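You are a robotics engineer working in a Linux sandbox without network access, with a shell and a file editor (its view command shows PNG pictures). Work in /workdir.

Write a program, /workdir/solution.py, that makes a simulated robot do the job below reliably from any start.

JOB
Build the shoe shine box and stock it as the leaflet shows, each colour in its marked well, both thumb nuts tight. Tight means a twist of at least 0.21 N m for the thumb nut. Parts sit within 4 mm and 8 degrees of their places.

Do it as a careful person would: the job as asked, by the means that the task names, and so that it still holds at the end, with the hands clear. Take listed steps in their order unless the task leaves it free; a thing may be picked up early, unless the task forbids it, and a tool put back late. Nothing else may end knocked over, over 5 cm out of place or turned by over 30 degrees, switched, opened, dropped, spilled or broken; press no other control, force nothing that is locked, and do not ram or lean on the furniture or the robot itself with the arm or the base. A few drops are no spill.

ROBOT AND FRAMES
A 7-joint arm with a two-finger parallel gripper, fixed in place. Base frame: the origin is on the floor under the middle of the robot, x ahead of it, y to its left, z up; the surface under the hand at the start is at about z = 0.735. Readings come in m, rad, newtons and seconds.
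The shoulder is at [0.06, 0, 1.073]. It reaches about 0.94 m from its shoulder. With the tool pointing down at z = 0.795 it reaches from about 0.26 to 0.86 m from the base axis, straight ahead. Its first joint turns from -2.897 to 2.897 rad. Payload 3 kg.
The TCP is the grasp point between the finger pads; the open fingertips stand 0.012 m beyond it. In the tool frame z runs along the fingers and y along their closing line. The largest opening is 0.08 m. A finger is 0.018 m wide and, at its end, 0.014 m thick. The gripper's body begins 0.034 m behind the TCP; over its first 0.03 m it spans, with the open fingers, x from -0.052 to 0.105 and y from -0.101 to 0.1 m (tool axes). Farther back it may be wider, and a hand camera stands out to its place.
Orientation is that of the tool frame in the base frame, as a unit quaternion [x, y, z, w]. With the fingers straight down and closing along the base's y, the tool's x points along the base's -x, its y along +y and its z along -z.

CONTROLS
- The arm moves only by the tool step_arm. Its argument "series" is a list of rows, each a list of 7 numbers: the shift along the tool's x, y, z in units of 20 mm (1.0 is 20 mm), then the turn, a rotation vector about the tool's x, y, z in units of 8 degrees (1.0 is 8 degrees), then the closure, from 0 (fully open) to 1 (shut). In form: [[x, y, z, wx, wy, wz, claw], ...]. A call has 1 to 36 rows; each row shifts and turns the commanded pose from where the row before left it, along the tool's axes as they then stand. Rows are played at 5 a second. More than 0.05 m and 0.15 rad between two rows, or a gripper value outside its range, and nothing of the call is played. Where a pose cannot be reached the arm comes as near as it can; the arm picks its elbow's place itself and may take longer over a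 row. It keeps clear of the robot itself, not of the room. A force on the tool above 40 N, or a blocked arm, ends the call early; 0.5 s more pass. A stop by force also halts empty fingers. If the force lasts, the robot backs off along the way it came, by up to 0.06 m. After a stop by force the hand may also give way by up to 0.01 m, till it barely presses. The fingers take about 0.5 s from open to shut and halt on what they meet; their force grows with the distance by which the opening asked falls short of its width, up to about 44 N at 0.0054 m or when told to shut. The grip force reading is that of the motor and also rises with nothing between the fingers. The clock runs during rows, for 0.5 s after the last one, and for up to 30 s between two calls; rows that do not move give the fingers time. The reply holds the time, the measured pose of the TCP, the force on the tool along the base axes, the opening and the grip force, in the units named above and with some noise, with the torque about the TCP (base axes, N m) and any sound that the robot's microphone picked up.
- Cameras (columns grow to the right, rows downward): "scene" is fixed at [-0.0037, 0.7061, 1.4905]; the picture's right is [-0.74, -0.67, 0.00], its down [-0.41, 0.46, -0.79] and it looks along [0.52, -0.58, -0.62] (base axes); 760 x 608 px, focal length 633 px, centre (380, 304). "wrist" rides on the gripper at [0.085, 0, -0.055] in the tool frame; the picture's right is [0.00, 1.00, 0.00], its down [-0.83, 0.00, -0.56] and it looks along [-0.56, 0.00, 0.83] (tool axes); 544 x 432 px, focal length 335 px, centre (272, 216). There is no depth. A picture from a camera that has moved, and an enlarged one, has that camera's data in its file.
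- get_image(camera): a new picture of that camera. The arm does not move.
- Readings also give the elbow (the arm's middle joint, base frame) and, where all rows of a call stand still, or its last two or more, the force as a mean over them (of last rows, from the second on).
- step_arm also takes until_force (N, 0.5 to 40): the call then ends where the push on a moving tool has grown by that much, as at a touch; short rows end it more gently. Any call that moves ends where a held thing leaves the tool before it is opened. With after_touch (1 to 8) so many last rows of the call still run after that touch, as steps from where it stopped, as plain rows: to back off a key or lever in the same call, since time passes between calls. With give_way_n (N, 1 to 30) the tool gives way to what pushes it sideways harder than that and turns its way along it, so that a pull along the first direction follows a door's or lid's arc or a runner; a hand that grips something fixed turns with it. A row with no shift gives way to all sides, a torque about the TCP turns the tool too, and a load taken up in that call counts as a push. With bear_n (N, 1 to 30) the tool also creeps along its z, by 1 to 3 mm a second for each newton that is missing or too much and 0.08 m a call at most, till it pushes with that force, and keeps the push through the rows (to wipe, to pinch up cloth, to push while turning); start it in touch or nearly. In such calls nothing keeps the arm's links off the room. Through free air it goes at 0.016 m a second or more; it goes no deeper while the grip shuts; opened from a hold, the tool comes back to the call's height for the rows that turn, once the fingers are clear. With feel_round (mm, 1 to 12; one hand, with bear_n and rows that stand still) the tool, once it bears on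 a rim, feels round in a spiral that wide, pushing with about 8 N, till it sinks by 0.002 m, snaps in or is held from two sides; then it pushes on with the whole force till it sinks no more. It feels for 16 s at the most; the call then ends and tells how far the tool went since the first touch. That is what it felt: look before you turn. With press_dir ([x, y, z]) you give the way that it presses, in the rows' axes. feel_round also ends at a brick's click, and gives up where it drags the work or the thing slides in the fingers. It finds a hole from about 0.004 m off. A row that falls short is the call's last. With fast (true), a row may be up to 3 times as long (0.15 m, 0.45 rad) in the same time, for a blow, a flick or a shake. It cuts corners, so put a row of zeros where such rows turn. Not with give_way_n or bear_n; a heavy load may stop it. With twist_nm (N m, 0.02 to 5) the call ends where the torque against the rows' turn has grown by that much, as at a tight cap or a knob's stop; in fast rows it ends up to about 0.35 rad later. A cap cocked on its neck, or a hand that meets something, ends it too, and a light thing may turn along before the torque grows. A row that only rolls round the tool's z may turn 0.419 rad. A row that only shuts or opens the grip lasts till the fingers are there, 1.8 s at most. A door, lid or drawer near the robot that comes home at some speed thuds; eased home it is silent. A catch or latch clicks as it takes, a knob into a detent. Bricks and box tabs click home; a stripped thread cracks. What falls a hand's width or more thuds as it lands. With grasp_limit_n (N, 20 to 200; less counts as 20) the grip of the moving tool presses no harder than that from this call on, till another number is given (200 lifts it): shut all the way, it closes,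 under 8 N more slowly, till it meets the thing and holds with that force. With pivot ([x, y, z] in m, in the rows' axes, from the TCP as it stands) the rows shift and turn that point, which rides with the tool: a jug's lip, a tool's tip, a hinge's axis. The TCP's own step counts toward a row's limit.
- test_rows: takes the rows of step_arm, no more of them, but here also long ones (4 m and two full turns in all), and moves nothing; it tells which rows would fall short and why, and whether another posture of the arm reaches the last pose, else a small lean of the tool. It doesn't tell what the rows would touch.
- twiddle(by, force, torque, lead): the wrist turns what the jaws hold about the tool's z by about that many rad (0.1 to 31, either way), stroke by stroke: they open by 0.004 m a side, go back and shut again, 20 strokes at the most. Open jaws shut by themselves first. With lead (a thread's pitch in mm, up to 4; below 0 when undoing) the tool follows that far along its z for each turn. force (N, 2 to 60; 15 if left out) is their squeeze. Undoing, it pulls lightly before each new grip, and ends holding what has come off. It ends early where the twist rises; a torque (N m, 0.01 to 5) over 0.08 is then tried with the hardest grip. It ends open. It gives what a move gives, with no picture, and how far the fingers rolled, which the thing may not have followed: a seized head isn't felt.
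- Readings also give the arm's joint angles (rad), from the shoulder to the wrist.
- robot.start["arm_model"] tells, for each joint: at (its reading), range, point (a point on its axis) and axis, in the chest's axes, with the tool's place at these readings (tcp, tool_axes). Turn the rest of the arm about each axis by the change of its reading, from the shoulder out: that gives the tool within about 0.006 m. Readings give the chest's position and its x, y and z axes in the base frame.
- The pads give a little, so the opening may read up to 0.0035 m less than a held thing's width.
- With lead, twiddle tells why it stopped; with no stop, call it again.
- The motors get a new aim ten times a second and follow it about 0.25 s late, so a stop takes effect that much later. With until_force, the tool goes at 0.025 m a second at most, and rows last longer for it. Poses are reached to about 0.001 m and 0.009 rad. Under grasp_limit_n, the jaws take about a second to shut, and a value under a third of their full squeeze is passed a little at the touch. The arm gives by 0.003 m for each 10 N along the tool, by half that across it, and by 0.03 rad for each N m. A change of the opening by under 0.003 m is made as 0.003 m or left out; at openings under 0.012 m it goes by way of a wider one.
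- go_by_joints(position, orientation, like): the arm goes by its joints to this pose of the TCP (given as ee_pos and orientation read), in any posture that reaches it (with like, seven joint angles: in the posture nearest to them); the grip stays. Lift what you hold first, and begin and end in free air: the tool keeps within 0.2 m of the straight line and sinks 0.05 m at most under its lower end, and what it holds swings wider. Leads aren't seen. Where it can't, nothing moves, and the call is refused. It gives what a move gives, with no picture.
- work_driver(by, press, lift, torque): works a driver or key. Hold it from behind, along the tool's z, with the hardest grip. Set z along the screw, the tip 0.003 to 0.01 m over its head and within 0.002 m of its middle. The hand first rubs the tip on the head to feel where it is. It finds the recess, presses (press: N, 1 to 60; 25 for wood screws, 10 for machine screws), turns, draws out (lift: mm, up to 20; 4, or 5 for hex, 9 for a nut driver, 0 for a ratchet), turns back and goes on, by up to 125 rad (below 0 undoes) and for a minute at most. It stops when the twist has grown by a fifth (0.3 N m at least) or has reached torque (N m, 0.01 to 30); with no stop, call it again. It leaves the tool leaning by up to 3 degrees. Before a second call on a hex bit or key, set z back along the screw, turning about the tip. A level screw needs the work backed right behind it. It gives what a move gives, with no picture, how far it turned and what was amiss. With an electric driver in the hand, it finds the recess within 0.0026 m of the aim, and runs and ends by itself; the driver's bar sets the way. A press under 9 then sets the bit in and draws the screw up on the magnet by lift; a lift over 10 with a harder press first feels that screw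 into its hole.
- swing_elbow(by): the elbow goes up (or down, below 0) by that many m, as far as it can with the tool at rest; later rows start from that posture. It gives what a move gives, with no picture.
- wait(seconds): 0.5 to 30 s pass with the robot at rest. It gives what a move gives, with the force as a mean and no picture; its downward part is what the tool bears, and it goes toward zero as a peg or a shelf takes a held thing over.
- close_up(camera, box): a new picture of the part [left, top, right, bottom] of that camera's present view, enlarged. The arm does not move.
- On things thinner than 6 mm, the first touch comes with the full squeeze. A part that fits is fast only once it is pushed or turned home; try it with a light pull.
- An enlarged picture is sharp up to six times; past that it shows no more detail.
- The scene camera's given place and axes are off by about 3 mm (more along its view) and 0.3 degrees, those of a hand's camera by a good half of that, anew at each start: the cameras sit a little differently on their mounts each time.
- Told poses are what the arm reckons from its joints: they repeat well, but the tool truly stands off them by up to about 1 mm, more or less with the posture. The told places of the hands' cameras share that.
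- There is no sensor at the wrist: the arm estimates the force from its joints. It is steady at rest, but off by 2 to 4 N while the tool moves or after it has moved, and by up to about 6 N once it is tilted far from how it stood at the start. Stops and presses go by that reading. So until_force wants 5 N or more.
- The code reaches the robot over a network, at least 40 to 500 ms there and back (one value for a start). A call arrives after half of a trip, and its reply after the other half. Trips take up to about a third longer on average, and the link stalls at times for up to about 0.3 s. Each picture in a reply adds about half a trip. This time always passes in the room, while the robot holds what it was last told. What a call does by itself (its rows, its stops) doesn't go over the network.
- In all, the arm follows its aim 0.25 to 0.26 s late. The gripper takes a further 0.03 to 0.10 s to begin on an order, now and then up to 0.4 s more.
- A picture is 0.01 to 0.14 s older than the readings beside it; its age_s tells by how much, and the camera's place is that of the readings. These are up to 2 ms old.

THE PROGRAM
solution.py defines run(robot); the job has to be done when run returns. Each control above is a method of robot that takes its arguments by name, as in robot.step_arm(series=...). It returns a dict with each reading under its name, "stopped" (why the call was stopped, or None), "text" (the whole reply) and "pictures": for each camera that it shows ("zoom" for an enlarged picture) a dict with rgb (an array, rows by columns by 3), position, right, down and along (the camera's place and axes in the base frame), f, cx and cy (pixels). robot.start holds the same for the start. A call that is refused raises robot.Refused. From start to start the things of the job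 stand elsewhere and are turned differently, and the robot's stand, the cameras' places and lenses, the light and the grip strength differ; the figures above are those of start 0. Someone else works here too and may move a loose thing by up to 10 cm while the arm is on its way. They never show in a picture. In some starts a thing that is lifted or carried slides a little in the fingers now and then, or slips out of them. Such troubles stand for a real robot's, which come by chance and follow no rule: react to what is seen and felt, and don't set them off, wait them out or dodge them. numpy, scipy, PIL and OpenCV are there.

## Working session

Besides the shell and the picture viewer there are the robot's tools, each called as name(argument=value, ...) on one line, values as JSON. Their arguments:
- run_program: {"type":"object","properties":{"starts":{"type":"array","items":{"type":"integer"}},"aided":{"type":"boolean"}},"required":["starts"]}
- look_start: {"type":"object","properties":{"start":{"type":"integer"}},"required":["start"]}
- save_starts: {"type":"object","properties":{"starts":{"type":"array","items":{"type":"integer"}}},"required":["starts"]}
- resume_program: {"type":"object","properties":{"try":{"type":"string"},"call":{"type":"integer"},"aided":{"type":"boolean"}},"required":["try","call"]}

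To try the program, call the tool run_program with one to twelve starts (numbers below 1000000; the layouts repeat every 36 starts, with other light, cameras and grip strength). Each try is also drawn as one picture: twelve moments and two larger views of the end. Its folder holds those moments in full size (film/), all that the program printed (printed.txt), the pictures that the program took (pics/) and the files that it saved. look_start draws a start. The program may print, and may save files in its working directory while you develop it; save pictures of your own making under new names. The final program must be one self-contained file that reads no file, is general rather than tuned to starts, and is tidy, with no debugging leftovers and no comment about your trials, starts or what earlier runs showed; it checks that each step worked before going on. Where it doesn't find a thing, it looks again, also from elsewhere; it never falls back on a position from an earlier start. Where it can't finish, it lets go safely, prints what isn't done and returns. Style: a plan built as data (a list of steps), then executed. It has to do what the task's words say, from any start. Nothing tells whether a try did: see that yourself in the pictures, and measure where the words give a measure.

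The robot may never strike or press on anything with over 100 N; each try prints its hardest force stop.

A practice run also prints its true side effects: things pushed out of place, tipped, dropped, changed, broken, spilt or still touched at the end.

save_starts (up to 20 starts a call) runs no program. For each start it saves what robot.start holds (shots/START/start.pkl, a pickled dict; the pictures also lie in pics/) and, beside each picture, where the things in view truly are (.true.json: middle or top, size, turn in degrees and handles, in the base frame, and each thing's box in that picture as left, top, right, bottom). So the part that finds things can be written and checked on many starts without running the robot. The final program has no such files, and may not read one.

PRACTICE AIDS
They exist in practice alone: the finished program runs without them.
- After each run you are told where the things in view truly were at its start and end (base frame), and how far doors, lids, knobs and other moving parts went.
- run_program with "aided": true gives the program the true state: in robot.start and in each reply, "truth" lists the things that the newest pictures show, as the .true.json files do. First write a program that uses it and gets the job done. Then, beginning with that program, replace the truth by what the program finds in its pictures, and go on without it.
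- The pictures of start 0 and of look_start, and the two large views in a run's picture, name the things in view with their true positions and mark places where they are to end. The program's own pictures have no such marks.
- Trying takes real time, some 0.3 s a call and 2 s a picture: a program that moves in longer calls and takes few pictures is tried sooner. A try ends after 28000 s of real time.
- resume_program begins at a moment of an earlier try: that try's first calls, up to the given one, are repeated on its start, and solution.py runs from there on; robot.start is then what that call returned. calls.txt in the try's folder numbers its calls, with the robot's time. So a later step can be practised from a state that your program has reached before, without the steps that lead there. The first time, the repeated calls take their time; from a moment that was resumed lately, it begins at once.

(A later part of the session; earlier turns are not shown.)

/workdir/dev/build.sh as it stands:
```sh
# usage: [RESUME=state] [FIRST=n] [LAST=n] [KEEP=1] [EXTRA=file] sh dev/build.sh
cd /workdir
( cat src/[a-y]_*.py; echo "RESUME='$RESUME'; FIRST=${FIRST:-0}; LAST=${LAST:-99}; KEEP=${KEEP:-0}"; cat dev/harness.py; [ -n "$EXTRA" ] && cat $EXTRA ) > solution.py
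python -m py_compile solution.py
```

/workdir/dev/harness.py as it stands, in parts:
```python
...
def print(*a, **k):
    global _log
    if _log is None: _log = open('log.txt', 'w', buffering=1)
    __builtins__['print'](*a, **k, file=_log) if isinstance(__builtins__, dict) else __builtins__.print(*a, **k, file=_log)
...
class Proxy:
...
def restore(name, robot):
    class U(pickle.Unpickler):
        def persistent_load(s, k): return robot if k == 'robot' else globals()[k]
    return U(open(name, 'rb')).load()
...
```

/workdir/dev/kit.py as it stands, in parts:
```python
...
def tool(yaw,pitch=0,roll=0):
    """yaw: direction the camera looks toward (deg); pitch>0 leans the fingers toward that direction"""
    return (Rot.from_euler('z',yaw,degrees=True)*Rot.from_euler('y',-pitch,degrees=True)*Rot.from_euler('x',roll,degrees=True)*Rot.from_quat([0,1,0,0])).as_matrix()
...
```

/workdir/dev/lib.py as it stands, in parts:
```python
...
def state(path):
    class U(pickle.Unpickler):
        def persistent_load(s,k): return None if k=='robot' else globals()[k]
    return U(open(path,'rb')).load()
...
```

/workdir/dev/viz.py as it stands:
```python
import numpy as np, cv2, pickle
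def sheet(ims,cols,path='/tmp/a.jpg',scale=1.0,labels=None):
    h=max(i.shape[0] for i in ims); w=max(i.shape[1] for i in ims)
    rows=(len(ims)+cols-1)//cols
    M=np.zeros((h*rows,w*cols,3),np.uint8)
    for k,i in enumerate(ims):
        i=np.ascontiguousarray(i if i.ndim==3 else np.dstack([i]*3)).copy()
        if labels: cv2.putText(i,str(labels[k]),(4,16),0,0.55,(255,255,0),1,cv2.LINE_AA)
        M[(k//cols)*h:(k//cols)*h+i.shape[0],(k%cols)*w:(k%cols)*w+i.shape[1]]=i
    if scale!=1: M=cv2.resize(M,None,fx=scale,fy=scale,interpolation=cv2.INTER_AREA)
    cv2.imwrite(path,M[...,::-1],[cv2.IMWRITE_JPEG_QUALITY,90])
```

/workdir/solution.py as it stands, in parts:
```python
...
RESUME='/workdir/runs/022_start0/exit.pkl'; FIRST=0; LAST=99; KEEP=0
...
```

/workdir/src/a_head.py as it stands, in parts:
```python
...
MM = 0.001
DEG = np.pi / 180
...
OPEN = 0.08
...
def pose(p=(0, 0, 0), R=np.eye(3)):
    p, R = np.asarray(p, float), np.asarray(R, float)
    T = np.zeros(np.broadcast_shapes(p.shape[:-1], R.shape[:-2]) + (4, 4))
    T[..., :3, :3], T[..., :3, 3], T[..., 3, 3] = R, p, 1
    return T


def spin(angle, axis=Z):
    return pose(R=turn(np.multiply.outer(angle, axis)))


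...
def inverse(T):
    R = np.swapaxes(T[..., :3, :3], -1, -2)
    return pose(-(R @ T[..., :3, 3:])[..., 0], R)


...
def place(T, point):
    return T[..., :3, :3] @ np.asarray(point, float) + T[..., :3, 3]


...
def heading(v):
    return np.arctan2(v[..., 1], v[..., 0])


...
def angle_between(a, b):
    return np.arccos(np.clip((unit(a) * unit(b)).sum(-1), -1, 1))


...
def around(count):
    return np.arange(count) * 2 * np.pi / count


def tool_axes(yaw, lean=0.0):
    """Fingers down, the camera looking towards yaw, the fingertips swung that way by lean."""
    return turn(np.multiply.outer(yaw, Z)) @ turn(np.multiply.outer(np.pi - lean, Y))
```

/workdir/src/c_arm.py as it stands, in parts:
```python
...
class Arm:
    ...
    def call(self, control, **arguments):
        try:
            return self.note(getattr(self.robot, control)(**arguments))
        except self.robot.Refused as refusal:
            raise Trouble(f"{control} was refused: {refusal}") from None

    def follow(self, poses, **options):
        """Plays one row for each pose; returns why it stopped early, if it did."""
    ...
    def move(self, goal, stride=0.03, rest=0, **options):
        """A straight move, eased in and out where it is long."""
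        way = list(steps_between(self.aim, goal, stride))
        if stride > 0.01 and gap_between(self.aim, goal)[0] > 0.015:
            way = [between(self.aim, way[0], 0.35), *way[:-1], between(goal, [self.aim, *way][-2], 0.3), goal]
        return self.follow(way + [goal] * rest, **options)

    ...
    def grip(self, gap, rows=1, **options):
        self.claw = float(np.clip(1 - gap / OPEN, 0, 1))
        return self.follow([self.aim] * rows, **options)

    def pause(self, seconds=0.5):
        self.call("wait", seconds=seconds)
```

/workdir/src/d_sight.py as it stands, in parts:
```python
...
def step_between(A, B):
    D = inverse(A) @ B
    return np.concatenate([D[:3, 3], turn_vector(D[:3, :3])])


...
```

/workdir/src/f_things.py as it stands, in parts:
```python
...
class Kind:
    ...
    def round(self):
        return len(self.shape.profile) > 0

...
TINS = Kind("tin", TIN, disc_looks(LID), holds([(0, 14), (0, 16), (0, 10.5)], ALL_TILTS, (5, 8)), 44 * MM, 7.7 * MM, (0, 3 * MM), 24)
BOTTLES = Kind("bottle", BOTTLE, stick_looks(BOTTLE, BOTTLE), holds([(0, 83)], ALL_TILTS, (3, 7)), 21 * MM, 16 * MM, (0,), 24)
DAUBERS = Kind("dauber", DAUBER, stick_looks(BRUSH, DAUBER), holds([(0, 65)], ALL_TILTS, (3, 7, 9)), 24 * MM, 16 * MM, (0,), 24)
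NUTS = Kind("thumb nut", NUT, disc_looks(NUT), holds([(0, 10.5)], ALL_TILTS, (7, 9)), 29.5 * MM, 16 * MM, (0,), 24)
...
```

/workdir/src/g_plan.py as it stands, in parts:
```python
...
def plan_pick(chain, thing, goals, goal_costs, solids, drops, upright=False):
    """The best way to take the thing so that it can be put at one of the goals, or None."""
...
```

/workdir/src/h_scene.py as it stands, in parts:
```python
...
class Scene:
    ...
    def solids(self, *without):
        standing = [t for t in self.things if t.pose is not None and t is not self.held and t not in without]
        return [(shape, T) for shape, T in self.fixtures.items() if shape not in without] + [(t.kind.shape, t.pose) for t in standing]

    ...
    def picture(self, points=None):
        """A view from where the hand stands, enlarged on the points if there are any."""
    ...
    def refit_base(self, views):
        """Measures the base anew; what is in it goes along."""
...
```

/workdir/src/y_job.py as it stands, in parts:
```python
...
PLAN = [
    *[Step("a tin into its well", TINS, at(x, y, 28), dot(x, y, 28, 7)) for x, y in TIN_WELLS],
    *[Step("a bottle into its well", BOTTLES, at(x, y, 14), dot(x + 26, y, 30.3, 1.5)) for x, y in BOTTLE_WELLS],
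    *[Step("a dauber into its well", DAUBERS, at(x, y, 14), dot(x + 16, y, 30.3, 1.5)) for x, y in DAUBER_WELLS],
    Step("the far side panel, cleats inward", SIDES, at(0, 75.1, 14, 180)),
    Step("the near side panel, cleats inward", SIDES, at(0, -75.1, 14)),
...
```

resume_program(try="022_start0", call=305)

```text
start 0: the program ran to its end; ended at 730 s after 37 calls; force stops 0; side effects: shine nut1 is still touched; picture: runs/023_start0/film.png
truly, at the start (base frame, m): shine box base middle [0.553, 0.07, 0.818], turned -81.0 degrees; green end panel middle [0.473, 0.499, 0.805], turned 0.0 degrees; red side panel middle [0.553, 0.342, 0.769], turned 0.0 degrees; green end panel middle [0.631, 0.5, 0.805], turned 0.0 degrees; red side panel middle [0.553, 0.297, 0.769], turned 0.0 degrees; yellow divider middle [0.552, 0.382, 0.769], turned 0.0 degrees; foot rest middle [0.552, 0.442, 0.762], turned 0.0 degrees; black polish tin middle [0.481, -0.368, 0.753], turned 7.0 degrees; black dauber middle [0.359, -0.284, 0.787], turned 125.0 degrees; brown polish tin middle [0.438, -0.172, 0.753], turned -136.0 degrees; brown dauber middle [0.622, -0.374, 0.787], turned -113.0 degrees; cream polish tin middle [0.588, -0.143, 0.753], turned -94.0 degrees; cream dauber middle [0.683, -0.379, 0.779], turned 68.0 degrees; blue bottle middle [0.616, -0.269, 0.789], turned -69.0 degrees; white bottle middle [0.372, -0.155, 0.789], turned -127.0 degrees; thumb nut middle [0.681, -0.296, 0.744], turned 151.0 degrees
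truly, at the end (base frame, m): shine box base middle [0.552, 0.07, 0.818], turned -81.0 degrees; green end panel middle [0.528, 0.213, 0.811], turned 9.0 degrees; red side panel middle [0.481, 0.058, 0.775], turned -81.0 degrees; green end panel middle [0.576, -0.073, 0.811], turned -171.0 degrees; yellow divider middle [0.553, 0.07, 0.775], turned 10.0 degrees; foot rest middle [0.552, 0.07, 0.883], turned -80.0 degrees; black polish tin middle [0.481, -0.368, 0.753], turned 7.0 degrees; black dauber middle [0.359, -0.284, 0.787], turned 125.0 degrees; brown polish tin middle [0.438, -0.172, 0.753], turned -136.0 degrees; brown dauber middle [0.622, -0.374, 0.787], turned -113.0 degrees; cream dauber middle [0.683, -0.379, 0.779], turned 68.0 degrees; blue bottle middle [0.616, -0.269, 0.789], turned -69.0 degrees; white bottle middle [0.372, -0.155, 0.789], turned -127.0 degrees; thumb nut middle [0.681, -0.296, 0.744], turned 151.0 degrees; thumb nut middle [0.532, 0.19, 0.894], turned 72.0 degrees; panel board middle [0.552, 0.397, 0.746], turned -90.0 degrees
0.25, -0.04, -0.25] gap 27.1 g 44.5 []
undo ang -3.3 F [ 0.01 -0.37  1.18] M [0.13, -0.18, -0.53] gap 27.1 g 43.3 []
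undo ang -4.5 F [ 0.35 -0.57  1.06] M [-0.12, -0.2, -0.41] gap 27.1 g 44.7 []
undo ang -5.7 F [ 0.29 -0.81  1.23] M [-0.23, -0.15, -0.42] gap 27.1 g 44.0 []
do ang -5.0 F [ 0.82 -1.43  1.75] M [-0.28, -0.09, -0.18] gap 27.1 g 44.0 []
do ang -3.8 F [ 0.89 -1.05  1.53] M [-0.14, -0.01, 0.0] gap 27.1 g 43.7 []
do ang -2.5 F [ 0.45 -0.78  1.5 ] M [0.38, 0.18, 0.19] gap 27.1 g 43.9 []
do ang -1.6 F [ 0.22 -0.97  1.53] M [0.42, 0.16, 0.2] gap 27.1 g 44.1 []
do ang -0.5 F [ 0.43 -0.73  1.64] M [0.46, 0.06, 0.13] gap 27.1 g 44.1 []
do ang 0.6 F [ 0.65 -1.14  1.84] M [0.14, -0.16, -0.01] gap 27.1 g 44.2 []
do ang 1.6 F [ 0.76 -1.04  1.96] M [-0.27, 0.11, 0.42] gap 27.1 g 44.1 []
do ang 2.7 F [ 1.36 -1.81  1.71] M [-0.13, 0.17, 0.25] gap 27.1 g 43.9 []
do ang 4.0 F [ 1.58 -2.11  2.07] M [0.46, 0.14, 0.09] gap 27.1 g 44.1 []
do ang 5.0 F [ 1.25 -2.6   2.33] M [0.91, 0.11, 0.33] gap 27.1 g 44.2 []
do ang 6.0 F [ 1.33 -2.52  2.64] M [0.35, 0.25, 0.65] gap 27.1 g 44.0 []
do ang 7.1 F [ 0.98 -2.39  2.53] M [0.39, -0.02, 0.17] gap 27.4 g 44.3 []
do ang 8.6 F [ 0.6  -2.53  2.34] M [0.59, -0.05, 0.31] gap 27.4 g 44.4 []
do ang 9.3 F [ 0.82 -2.7   2.04] M [-0.16, 0.18, 0.32] gap 27.4 g 44.3 []
do ang 10.6 F [ 0.79 -2.24  2.06] M [-0.26, 0.17, 0.32] gap 27.4 g 44.4 []
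do ang 14.0 F [ 1.63 -2.34  2.09] M [0.55, -0.01, 0.55] gap 27.4 g 43.3 []
do ang 17.4 F [ 2.22 -2.09  1.93] M [0.52, 0.03, 0.68] gap 27.6 g 44.0 []
do ang 20.6 F [ 1.77 -1.03  2.09] M [0.66, -0.02, 0.45] gap 28.3 g 43.8 []
do ang 24.2 F [ 2.1  -1.27  1.95] M [0.45, 0.07, 0.42] gap 28.5 g 44.4 []
do ang 27.7 F [ 1.25 -1.58  0.89] M [0.46, 0.09, 0.29] gap 28.8 g 44.0 []
do ang 31.6 F [ 1.51 -1.45  1.29] M [-0.05, 0.25, 0.28] gap 29.0 g 44.2 []
do ang 34.9 F [ 1.01 -0.84  2.68] M [-0.25, 0.27, 0.29] gap 29.2 g 44.0 []
do ang 38.5 F [ 1.15 -0.55  2.14] M [-0.02, 0.05, 0.17] gap 29.2 g 43.9 []
do ang 42.0 F [0.72 0.   2.27] M [-0.28, 0.07, 0.04] gap 29.0 g 44.2 []
do ang 45.8 F [-0.17 -2.06  2.58] M [0.3, 0.13, 0.01] gap 28.8 g 44.0 []
do ang 49.5 F [ 3.97 -3.06  1.11] M [0.31, 0.03, 0.0] gap 28.3 g 43.8 []
do ang 53.0 F [-0.36 -2.93  1.85] M [0.62, 0.21, -0.23] gap 27.8 g 44.1 []
do ang 56.7 F [-0.15 -4.04  1.68] M [0.49, 0.2, -0.32] gap 27.4 g 44.1 []
do ang 59.1 F [-0.72 -3.74  2.  ] M [0.44, -0.04, 0.32] gap 27.1 g 43.7 []
do ang 61.9 F [ 0.67 -3.58  1.36] M [-0.09, 0.43, 0.53] gap 27.4 g 44.0 []
```

```bash
cd /workdir && cat > dev/x2.py <<'EOF'

def run(robot):
    robot = Proxy(robot, 0)
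    first, robot.n, w = restore(RESUME, robot); scene, arm = w.scene, w.arm
    seat = PLAN[14].seat(scene)
    arm.claw = 1 - 0.0426 / OPEN
    T = pose(place(seat, 0.0175 * Z), tool_axes(heading(arm.tool[:3, 1]) - np.pi / 2))
    arm.move(T, stride=0.004, rest=2)
    R0 = arm.tool
    def rep(tag, n=8):
        txt = [l for l in arm.reply['text'].split('\n') if l.split(':')[0] not in ('time_s','ee_pos','orientation','ft_force','mean force','moment','finger_gap','grip_force','joint angles','elbow','chest position','chest axes')]
        ms = [arm.reply['moment'][2]]
        for _ in range(n - 1): arm.pause(); ms.append(arm.reply['moment'][2])
        print(tag, 'ang %.1f' % (step_between(R0, arm.tool)[5] / DEG), 'aim %.1f' % (step_between(R0, arm.aim)[5] / DEG), 'Mz %.2f' % np.mean(ms), np.array(ms), 'gap %.1f' % (arm.gap / MM), txt)
    for d in (0.1, -0.1, -0.1, 0.1):
        arm.follow([arm.aim @ spin(d)] * 2); rep('open %+.1f' % d)
    arm.grip(0, rows=4); rep('grip')
    for k in range(9):
        arm.follow([arm.aim @ spin(0.04)] * 2); rep('do', 6)
    for k in range(6):
        arm.follow([arm.aim @ spin(0.1 * i) for i in range(1, 4)]); rep('fast', 1)
    arm.grip(0.042, rows=3); rep('opened')
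    arm.call('twiddle', by=6.0, force=60, torque=5.0, lead=1.25); rep('twiddle', 1)
    arm.aim = arm.tool
    scene.refit_base([scene.picture()])
EOF
RESUME=/workdir/runs/022_start0/exit.pkl EXTRA=dev/x2.py sh dev/build.sh
```

```text
(no output)
```

resume_program(try="022_start0", call=305)

```text
start 0: the program ran to its end; ended at 848 s after 111 calls; force stops 0; side effects: none; picture: runs/024_start0/film.png
truly, at the start (base frame, m): shine box base middle [0.553, 0.07, 0.818], turned -81.0 degrees; green end panel middle [0.473, 0.499, 0.805], turned 0.0 degrees; red side panel middle [0.553, 0.342, 0.769], turned 0.0 degrees; green end panel middle [0.631, 0.5, 0.805], turned 0.0 degrees; red side panel middle [0.553, 0.297, 0.769], turned 0.0 degrees; yellow divider middle [0.552, 0.382, 0.769], turned 0.0 degrees; foot rest middle [0.552, 0.442, 0.762], turned 0.0 degrees; black polish tin middle [0.481, -0.368, 0.753], turned 7.0 degrees; black dauber middle [0.359, -0.284, 0.787], turned 125.0 degrees; brown polish tin middle [0.438, -0.172, 0.753], turned -136.0 degrees; brown dauber middle [0.622, -0.374, 0.787], turned -113.0 degrees; cream polish tin middle [0.588, -0.143, 0.753], turned -94.0 degrees; cream dauber middle [0.683, -0.379, 0.779], turned 68.0 degrees; blue bottle middle [0.616, -0.269, 0.789], turned -69.0 degrees; white bottle middle [0.372, -0.155, 0.789], turned -127.0 degrees; thumb nut middle [0.681, -0.296, 0.744], turned 151.0 degrees
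truly, at the end (base frame, m): shine box base middle [0.551, 0.072, 0.818], turned -81.0 degrees; green end panel middle [0.527, 0.214, 0.811], turned 9.0 degrees; red side panel middle [0.48, 0.06, 0.775], turned -81.0 degrees; green end panel middle [0.574, -0.071, 0.811], turned -171.0 degrees; yellow divider middle [0.551, 0.072, 0.775], turned 9.0 degrees; foot rest middle [0.55, 0.072, 0.883], turned -81.0 degrees; black polish tin middle [0.481, -0.368, 0.753], turned 7.0 degrees; black dauber middle [0.359, -0.284, 0.787], turned 125.0 degrees; brown polish tin middle [0.438, -0.172, 0.753], turned -136.0 degrees; brown dauber middle [0.622, -0.374, 0.787], turned -113.0 degrees; cream dauber middle [0.683, -0.379, 0.779], turned 68.0 degrees; blue bottle middle [0.616, -0.269, 0.789], turned -69.0 degrees; white bottle middle [0.372, -0.155, 0.789], turned -127.0 degrees; thumb nut middle [0.681, -0.296, 0.744], turned 151.0 degrees; thumb nut middle [0.531, 0.192, 0.894], turned 68.0 degrees; panel board middle [0.552, 0.397, 0.746], turned -90.0 degrees
```

```bash
cd /workdir && cat runs/024_start0/log.txt | cut -c1-220
```

```text
open +0.1 ang 5.2 aim 5.6 Mz -0.10 [-0.11 -0.11 -0.09 -0.11 -0.09 -0.1  -0.1  -0.1 ] gap 42.6 ["joints allow a turn about the tool's z of: [1.92, -4.538]"]
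open -0.1 ang -0.1 aim -0.1 Mz -0.11 [-0.11 -0.12 -0.11 -0.11 -0.11 -0.11 -0.12 -0.12] gap 42.6 ["joints allow a turn about the tool's z of: [2.094, -3.84]"]
open -0.1 ang -6.1 aim -5.8 Mz -0.10 [-0.1  -0.09 -0.09 -0.1  -0.1  -0.08 -0.11 -0.11] gap 42.6 ["joints allow a turn about the tool's z of: [2.094, -3.665]"]
open +0.1 ang -0.2 aim -0.1 Mz -0.18 [-0.17 -0.19 -0.19 -0.17 -0.19 -0.19 -0.18 -0.19] gap 42.6 ["joints allow a turn about the tool's z of: [2.094, -3.84]"]
grip ang -0.5 aim -0.1 Mz -0.05 [-0.21  0.01 -0.23  0.15  0.03 -0.27 -0.08  0.2 ] gap 27.1 ["joints allow a turn about the tool's z of: [2.094, -3.84]"]
do ang 1.7 aim 2.2 Mz 0.12 [ 0.46  0.24  0.21 -0.17 -0.06  0.05] gap 27.1 ["joints allow a turn about the tool's z of: [1.92, -3.84]"]
do ang 3.9 aim 4.5 Mz 0.14 [ 0.37  0.24  0.04 -0.18  0.12  0.27] gap 27.1 ["joints allow a turn about the tool's z of: [1.92, -3.84]"]
do ang 6.2 aim 6.8 Mz 0.13 [ 0.35  0.21 -0.12 -0.18  0.17  0.38] gap 27.1 ["joints allow a turn about the tool's z of: [1.92, -4.538]"]
do ang 8.4 aim 9.1 Mz 0.15 [ 0.42  0.14  0.32 -0.09  0.31 -0.17] gap 27.1 ["joints allow a turn about the tool's z of: [1.92, -4.014]"]
do ang 10.5 aim 10.0 Mz 0.18 [ 0.49  0.06  0.15  0.31 -0.05  0.11] gap 27.1 ["joints allow a turn about the tool's z of: [1.745, -4.014]"]
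do ang 12.9 aim 12.3 Mz 0.25 [0.65 0.22 0.1  0.04 0.35 0.14] gap 27.1 ["joints allow a turn about the tool's z of: [1.745, -4.014]"]
do ang 15.0 aim 14.6 Mz 0.36 [0.6  0.45 0.26 0.45 0.32 0.1 ] gap 27.4 ["joints allow a turn about the tool's z of: [1.745, -4.712]"]
do ang 17.3 aim 16.8 Mz 0.42 [0.5  0.38 0.43 0.42 0.31 0.46] gap 27.4 ["joints allow a turn about the tool's z of: [1.745, -4.712]"]
do ang 19.8 aim 19.1 Mz 0.28 [0.64 0.32 0.11 0.1  0.21 0.29] gap 27.6 ["joints allow a turn about the tool's z of: [1.571, -4.189]"]
fast ang 36.7 aim 36.3 Mz 0.38 [0.38] gap 29.2 ["joints allow a turn about the tool's z of: [1.396, -5.061]"]
fast ang 54.8 aim 54.8 Mz -0.11 [-0.11] gap 28.1 ["joints allow a turn about the tool's z of: [1.047, -4.712]"]
fast ang 70.6 aim 70.6 Mz 0.55 [0.55] gap 28.3 ["joints allow a turn about the tool's z of: [0.698, -5.061]"]
fast ang 88.7 aim 87.8 Mz -0.07 [-0.07] gap 29.2 ["joints allow a turn about the tool's z of: [0.524, -5.411]"]
fast ang 106.1 aim 106.1 Mz -0.02 [-0.02] gap 27.1 ["joints allow a turn about the tool's z of: [0.175, -6.283]"]
fast ang 123.0 aim 123.3 Mz 0.00 [0.] gap 29.0 ["joints allow a turn about the tool's z of: [0.0, -5.76]"]
opened ang 123.5 aim 123.3 Mz -0.14 [-0.14 -0.14 -0.14 -0.14 -0.14 -0.13 -0.14 -0.14] gap 41.9 ["joints allow a turn about the tool's z of: [0.0, -5.76]"]
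   #415 twiddle: it turns too hard, or the strokes slip, at about 1.14 N m [1.7, -0.7, 1.4] [0.11, 0.05, -0.25]
twiddle ang 3.2 aim 123.3 Mz -0.25 [-0.25] gap 44.9 ['fingers rolled: 3.91', 'strokes: 4', 'stopped: it turns too hard, or the strokes slip, at about 1.14 N m']
   #416 base q0.89 n238 [-2.1 -1.7 0.3 | -0.00 0.02 -0.10]
```

```bash
cd /workdir && cat > /tmp/t.py <<'EOF'
import sys; sys.path.insert(0,'/workdir/dev')
from lib import *
for k in (3,5):
    i,n,w=state(f'runs/021_start{k}/trouble.pkl'); s=w.scene
    print(k,[ (str(t),(inverse(s.base)@t.pose)[:3,3].round(3), round(angle_between(t.pose[:3,2],Z)/DEG)) for t in s.things if t.kind.round])
    for t in s.things:
        if t.kind is NUTS:
            for name,sol in (('all',s.solids(t)),('nostock',s.solids(t,*[u for u in s.things if u.kind in (TINS,BOTTLES,DAUBERS)]))):
                m=plan_pick(w.arm.chain,t,PLAN[14].seat(s)@spin(around(24)),0,sol,(0,),True)
                print(t.pose[:3,3],name,m and m.cost)
EOF
python /tmp/t.py; ls shots | head -50; cat shots/3/pics/*scene.true.json | head -30
```

```text
3 [('black tin', array([ 0.435, -0.057,  0.009]), 6), ('brown tin', array([ 0.276, -0.185,  0.009]), 2), ('cream tin', array([ 0.332, -0.113,  0.009]), 3), ('blue bottle', array([ 0.198, -0.134,  0.008]), 0), ('white bottle', array([0.364, 0.068, 0.008]), 0), ('black dauber', array([0.233, 0.075, 0.007]), 1), ('brown dauber', array([ 0.464,  0.013, -0.   ]), 1), ('cream dauber', array([0.431, 0.06 , 0.007]), 1), ('yellow thumb nut', array([ 0.206, -0.074,  0.008]), 0), ('yellow thumb nut', array([ 0.218, -0.01 ,  0.007]), 0)]
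[0.614 0.192 0.744] all None
[0.614 0.192 0.744] nostock 0.5749231334255991
[0.665 0.232 0.743] all None
[0.665 0.232 0.743] nostock 0.5633044107239742
5 [('black tin', array([0.449, 0.046, 0.008]), 1), ('brown tin', array([ 0.363, -0.007,  0.008]), 1), ('cream tin', array([ 0.416, -0.07 ,  0.009]), 1), ('blue bottle', array([0.3  , 0.009, 0.009]), 0), ('white bottle', array([0.394, 0.148, 0.009]), 1), ('black dauber', array([ 0.478, -0.05 ,  0.   ]), 1), ('brown dauber', array([0.334, 0.212, 0.001]), 2), ('cream dauber', array([ 0.452,  0.113, -0.   ]), 1), ('yellow thumb nut', array([0.239, 0.165, 0.008]), 1), ('yellow thumb nut', array([0.213, 0.097, 0.008]), 0)]
[0.666 0.247 0.744] all 0.3812348408110936
[0.666 0.247 0.744] nostock 0.3812348408110936
[0.596 0.228 0.743] all None
[0.596 0.228 0.743] nostock None
0
1
10
11
12
13
14
15
16
17
18
19
2
20
21
22
23
24
25
26
27
28
29
3
30
31
32
33
34
35
4
5
6
7
8
9
{"time_s": 0.0, "things": [{"name": "shine box base", "centre": [0.509, 0.385, 0.818], "size": [0.32, 0.18, 0.167], "yaw": -42.0, "tilt": 0, "foot_top_z": [0.735, 0.902], "box": [294, 189, 471, 315]}, {"name": "green end panel", "centre": [0.153, 0.633, 0.805], "size": [0.137, 0.008, 0.125], "yaw": 43.0, "tilt": 0, "foot_top_z": [0.743, 0.868], "box": [109, 209, 150, 291]}, {"name": "red side panel", "centre": [0.318, 0.57, 0.769], "size": [0.278, 0.014, 0.052], "yaw": 43.0, "tilt": 0, "foot_top_z": [0.743, 0.795], "box": [217, 152, 256, 264]}, {"name": "green end panel", "centre": [0.27, 0.74, 0.805], "size": [0.137, 0.008, 0.125], "yaw": 43.0, "tilt": 0, "foot_top_z": [0.743, 0.868], "box": [136, 128, 173, 209]}, {"name": "red side panel", "centre": [0.349, 0.537, 0.769], "size": [0.278, 0.014, 0.052], "yaw": 43.0, "tilt": 0, "foot_top_z": [0.743, 0.795], "box":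 [242, 157, 279, 266]}, {"name": "yellow divider", "centre": [0.291, 0.6, 0.769], "size": [0.14, 0.008, 0.052], "yaw": 43.0, "tilt": 0, "foot_top_z": [0.743, 0.795], "box": [193, 182, 224, 258]}, {"name": "foot rest", "centre": [0.251, 0.644, 0.762], "size": [0.31, 0.054, 0.019], "yaw": 43.0, "tilt": 0, "foot_top_z": [0.753, 0.772], "box": [139, 136, 215, 303]}, {"name": "black polish tin", "centre": [0.798, 0.052, 0.753], "size": [0.044, 0.044, 0.021], "yaw": 132.0, "tilt": 0, "foot_top_z": [0.743, 0.764], "box": [604, 300, 632, 326]}, {"name": "black dauber", "centre": [0.732, 0.286, 0.787], "size": [0.024, 0.024, 0.088], "yaw": 88.0, "tilt": 0, "foot_top_z": [0.743, 0.831], "box": [505, 210, 522, 235]}, {"name": "brown polish tin", "centre": [0.592, 0.063, 0.753], "size": [0.044, 0.044, 0.021], "yaw": 73.0, "tilt": 0, "foot_top_z": [0.743, 0.764], "box": [508, 361, 535, 387]}, {"name": "brown dauber", "centre": [0.863, 0.087, 0.779], "size": [0.024, 0.024, 0.088], "yaw": 66.0, "tilt": 0, "foot_top_z": [0.735, 0.823], "box": [628, 261, 653, 283]}, {"name": "cream polish tin", "centre": [0.682, 0.079, 0.753], "size": [0.044, 0.044, 0.021], "yaw": -166.0, "tilt": 0, "foot_top_z": [0.743, 0.764], "box": [543, 325, 570, 351]}, {"name": "cream dauber", "centre": [0.87, 0.144, 0.787], "size": [0.024, 0.024, 0.088], "yaw": -164.0, "tilt": 0, "foot_top_z": [0.743, 0.831], "box": [613, 231, 636, 255]}, {"name": "blue bottle", "centre": [0.568, 0.153, 0.789], "size": [0.03, 0.03, 0.092], "yaw": 102.0, "tilt": 0, "foot_top_z": [0.743, 0.835], "box": [470, 325, 492, 349]}, {"name": "white bottle", "centre": [0.825, 0.194, 0.789], "size": [0.03, 0.03, 0.092], "yaw": -55.0, "tilt": 0, "foot_top_z": [0.743, 0.835], "box": [572, 222, 598, 251]}, {"name": "thumb nut", "centre": [0.665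, 0.232, 0.751], "size": [0.03, 0.03, 0.016], "yaw": -143.0, "tilt": 0, "foot_top_z": [0.743, 0.759], "box": [489, 265, 506, 282]}]}
```

```bash
cd /workdir && for d in runs/021_start* runs/011_start*; do echo $d; ls -l --time-style=full-iso $d | awk '{print $7,$9}' | sort | sed -n '2p;$p'; done; du -sh runs; df -h /workdir | tail -1; nproc; free -g
```

```text
runs/021_start0
00:00:00.000000000 calls.txt
18:57:42.288875496 film
runs/021_start3
00:00:00.000000000 calls.txt
18:57:19.176874521 film
runs/021_start5
00:00:00.000000000 calls.txt
18:57:22.952874681 film
runs/011_start10
00:00:00.000000000 calls.txt
16:44:48.708539184 film
runs/011_start11
00:00:00.000000000 calls.txt
16:44:52.580539347 film
runs/011_start12
00:00:00.000000000 calls.txt
16:45:07.924539994 film
runs/011_start15
00:00:00.000000000 film.png
16:44:17.828537881 film
runs/011_start21
00:00:00.000000000 film.png
16:44:17.516537868 film
runs/011_start25
00:00:00.000000000 calls.txt
16:45:05.988539913 film
runs/011_start26
00:00:00.000000000 film.png
16:44:40.096538821 film
runs/011_start29
00:00:00.000000000 calls.txt
16:45:09.040540041 film
runs/011_start30
00:00:00.000000000 film.png
16:44:29.084538356 film
runs/011_start33
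00:00:00.000000000 calls.txt
16:45:10.948540122 film
runs/011_start7
00:00:00.000000000 calls.txt
16:44:59.652539645 film
1.1G	runs
/dev/vda        252G  2.5G   79G   4% /
2
               total        used        free      shared  buff/cache   available
Mem:               3           0           3           0           0           3
Swap:              0           0           0
```

```bash
cd /workdir && ls pics | head -30; ls runs | head -30; ls /tmp/*.jpg /tmp/*.png 2>/dev/null | head -20; cat dev/viz.py
```

```text
003_start0
004_start0
005_start13
006_start0
007_start0
008_start0
009_start0
010_start1
010_start13
011_start10
011_start11
011_start12
011_start15
011_start21
011_start25
011_start26
011_start29
011_start30
011_start33
011_start7
012_start0
013_start0
014_start0
015_start0
016_start0
016_start2
016_start3
017_start0
017_start3
018_start0
/tmp/a.jpg
/tmp/b.jpg
/tmp/m0.jpg
/tmp/m1.jpg
/tmp/m2.jpg
/tmp/m3.jpg
import numpy as np, cv2, pickle
def sheet(ims,cols,path='/tmp/a.jpg',scale=1.0,labels=None):
    h=max(i.shape[0] for i in ims); w=max(i.shape[1] for i in ims)
    rows=(len(ims)+cols-1)//cols
    M=np.zeros((h*rows,w*cols,3),np.uint8)
    for k,i in enumerate(ims):
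        i=np.ascontiguousarray(i if i.ndim==3 else np.dstack([i]*3)).copy()
        if labels: cv2.putText(i,str(labels[k]),(4,16),0,0.55,(255,255,0),1,cv2.LINE_AA)
        M[(k//cols)*h:(k//cols)*h+i.shape[0],(k%cols)*w:(k%cols)*w+i.shape[1]]=i
    if scale!=1: M=cv2.resize(M,None,fx=scale,fy=scale,interpolation=cv2.INTER_AREA)
    cv2.imwrite(path,M[...,::-1],[cv2.IMWRITE_JPEG_QUALITY,90])
```

```bash
cd /workdir && ls runs/003_start0 runs/003_start0/pics runs/004_start0/pics runs/005_start13/pics| head -70; head -c 1500 runs/003_start0/solution.py
```

```text
runs/003_start0:
calls.txt
film
film.png
pics
printed.txt
solution.py

runs/003_start0/pics:
000_scene.json
000_scene.png
000_wrist.json
000_wrist.png
001_zoom.json
001_zoom.png
002_zoom.json
002_zoom.png
003_zoom.json
003_zoom.png
004_zoom.json
004_zoom.png
005_zoom.json
005_zoom.png
006_zoom.json
006_zoom.png
007_zoom.json
007_zoom.png
008_zoom.json
008_zoom.png
009_zoom.json
009_zoom.png
010_zoom.json
010_zoom.png
011_zoom.json
011_zoom.png
012_zoom.json
012_zoom.png
013_zoom.json
013_zoom.png
014_zoom.json
014_zoom.png
015_zoom.json
015_zoom.png
016_zoom.json
016_zoom.png
017_zoom.json
017_zoom.png

runs/004_start0/pics:
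000_scene.json
000_scene.png
000_wrist.json
000_wrist.png
003_wrist.json
003_wrist.png
004_zoom.json
004_zoom.png
005_zoom.json
005_zoom.png
006_zoom.json
006_zoom.png
007_zoom.json
007_zoom.png
008_zoom.json
008_zoom.png
009_zoom.json
009_zoom.png
011_zoom.json
011_zoom.png
012_zoom.json
def run(robot):
    for box in ([170,110,420,360],[175,170,275,270],[235,145,335,245],[290,115,390,215],[200,225,300,325],[260,200,360,300],[320,170,420,270],[225,270,325,370],[280,240,380,340],[330,210,420,300],
                [280,220,480,420],[280,300,400,420],[360,230,480,350],[100,330,390,590],[190,330,380,490],[100,380,310,570],[400,170,620,340]):
        r = robot.close_up(camera="scene", box=box)
        print(r.keys(), r['text'])
        p = r['pictures']['zoom']
        print({k:(v if k!='rgb' else v.shape) for k,v in p.items()})
```

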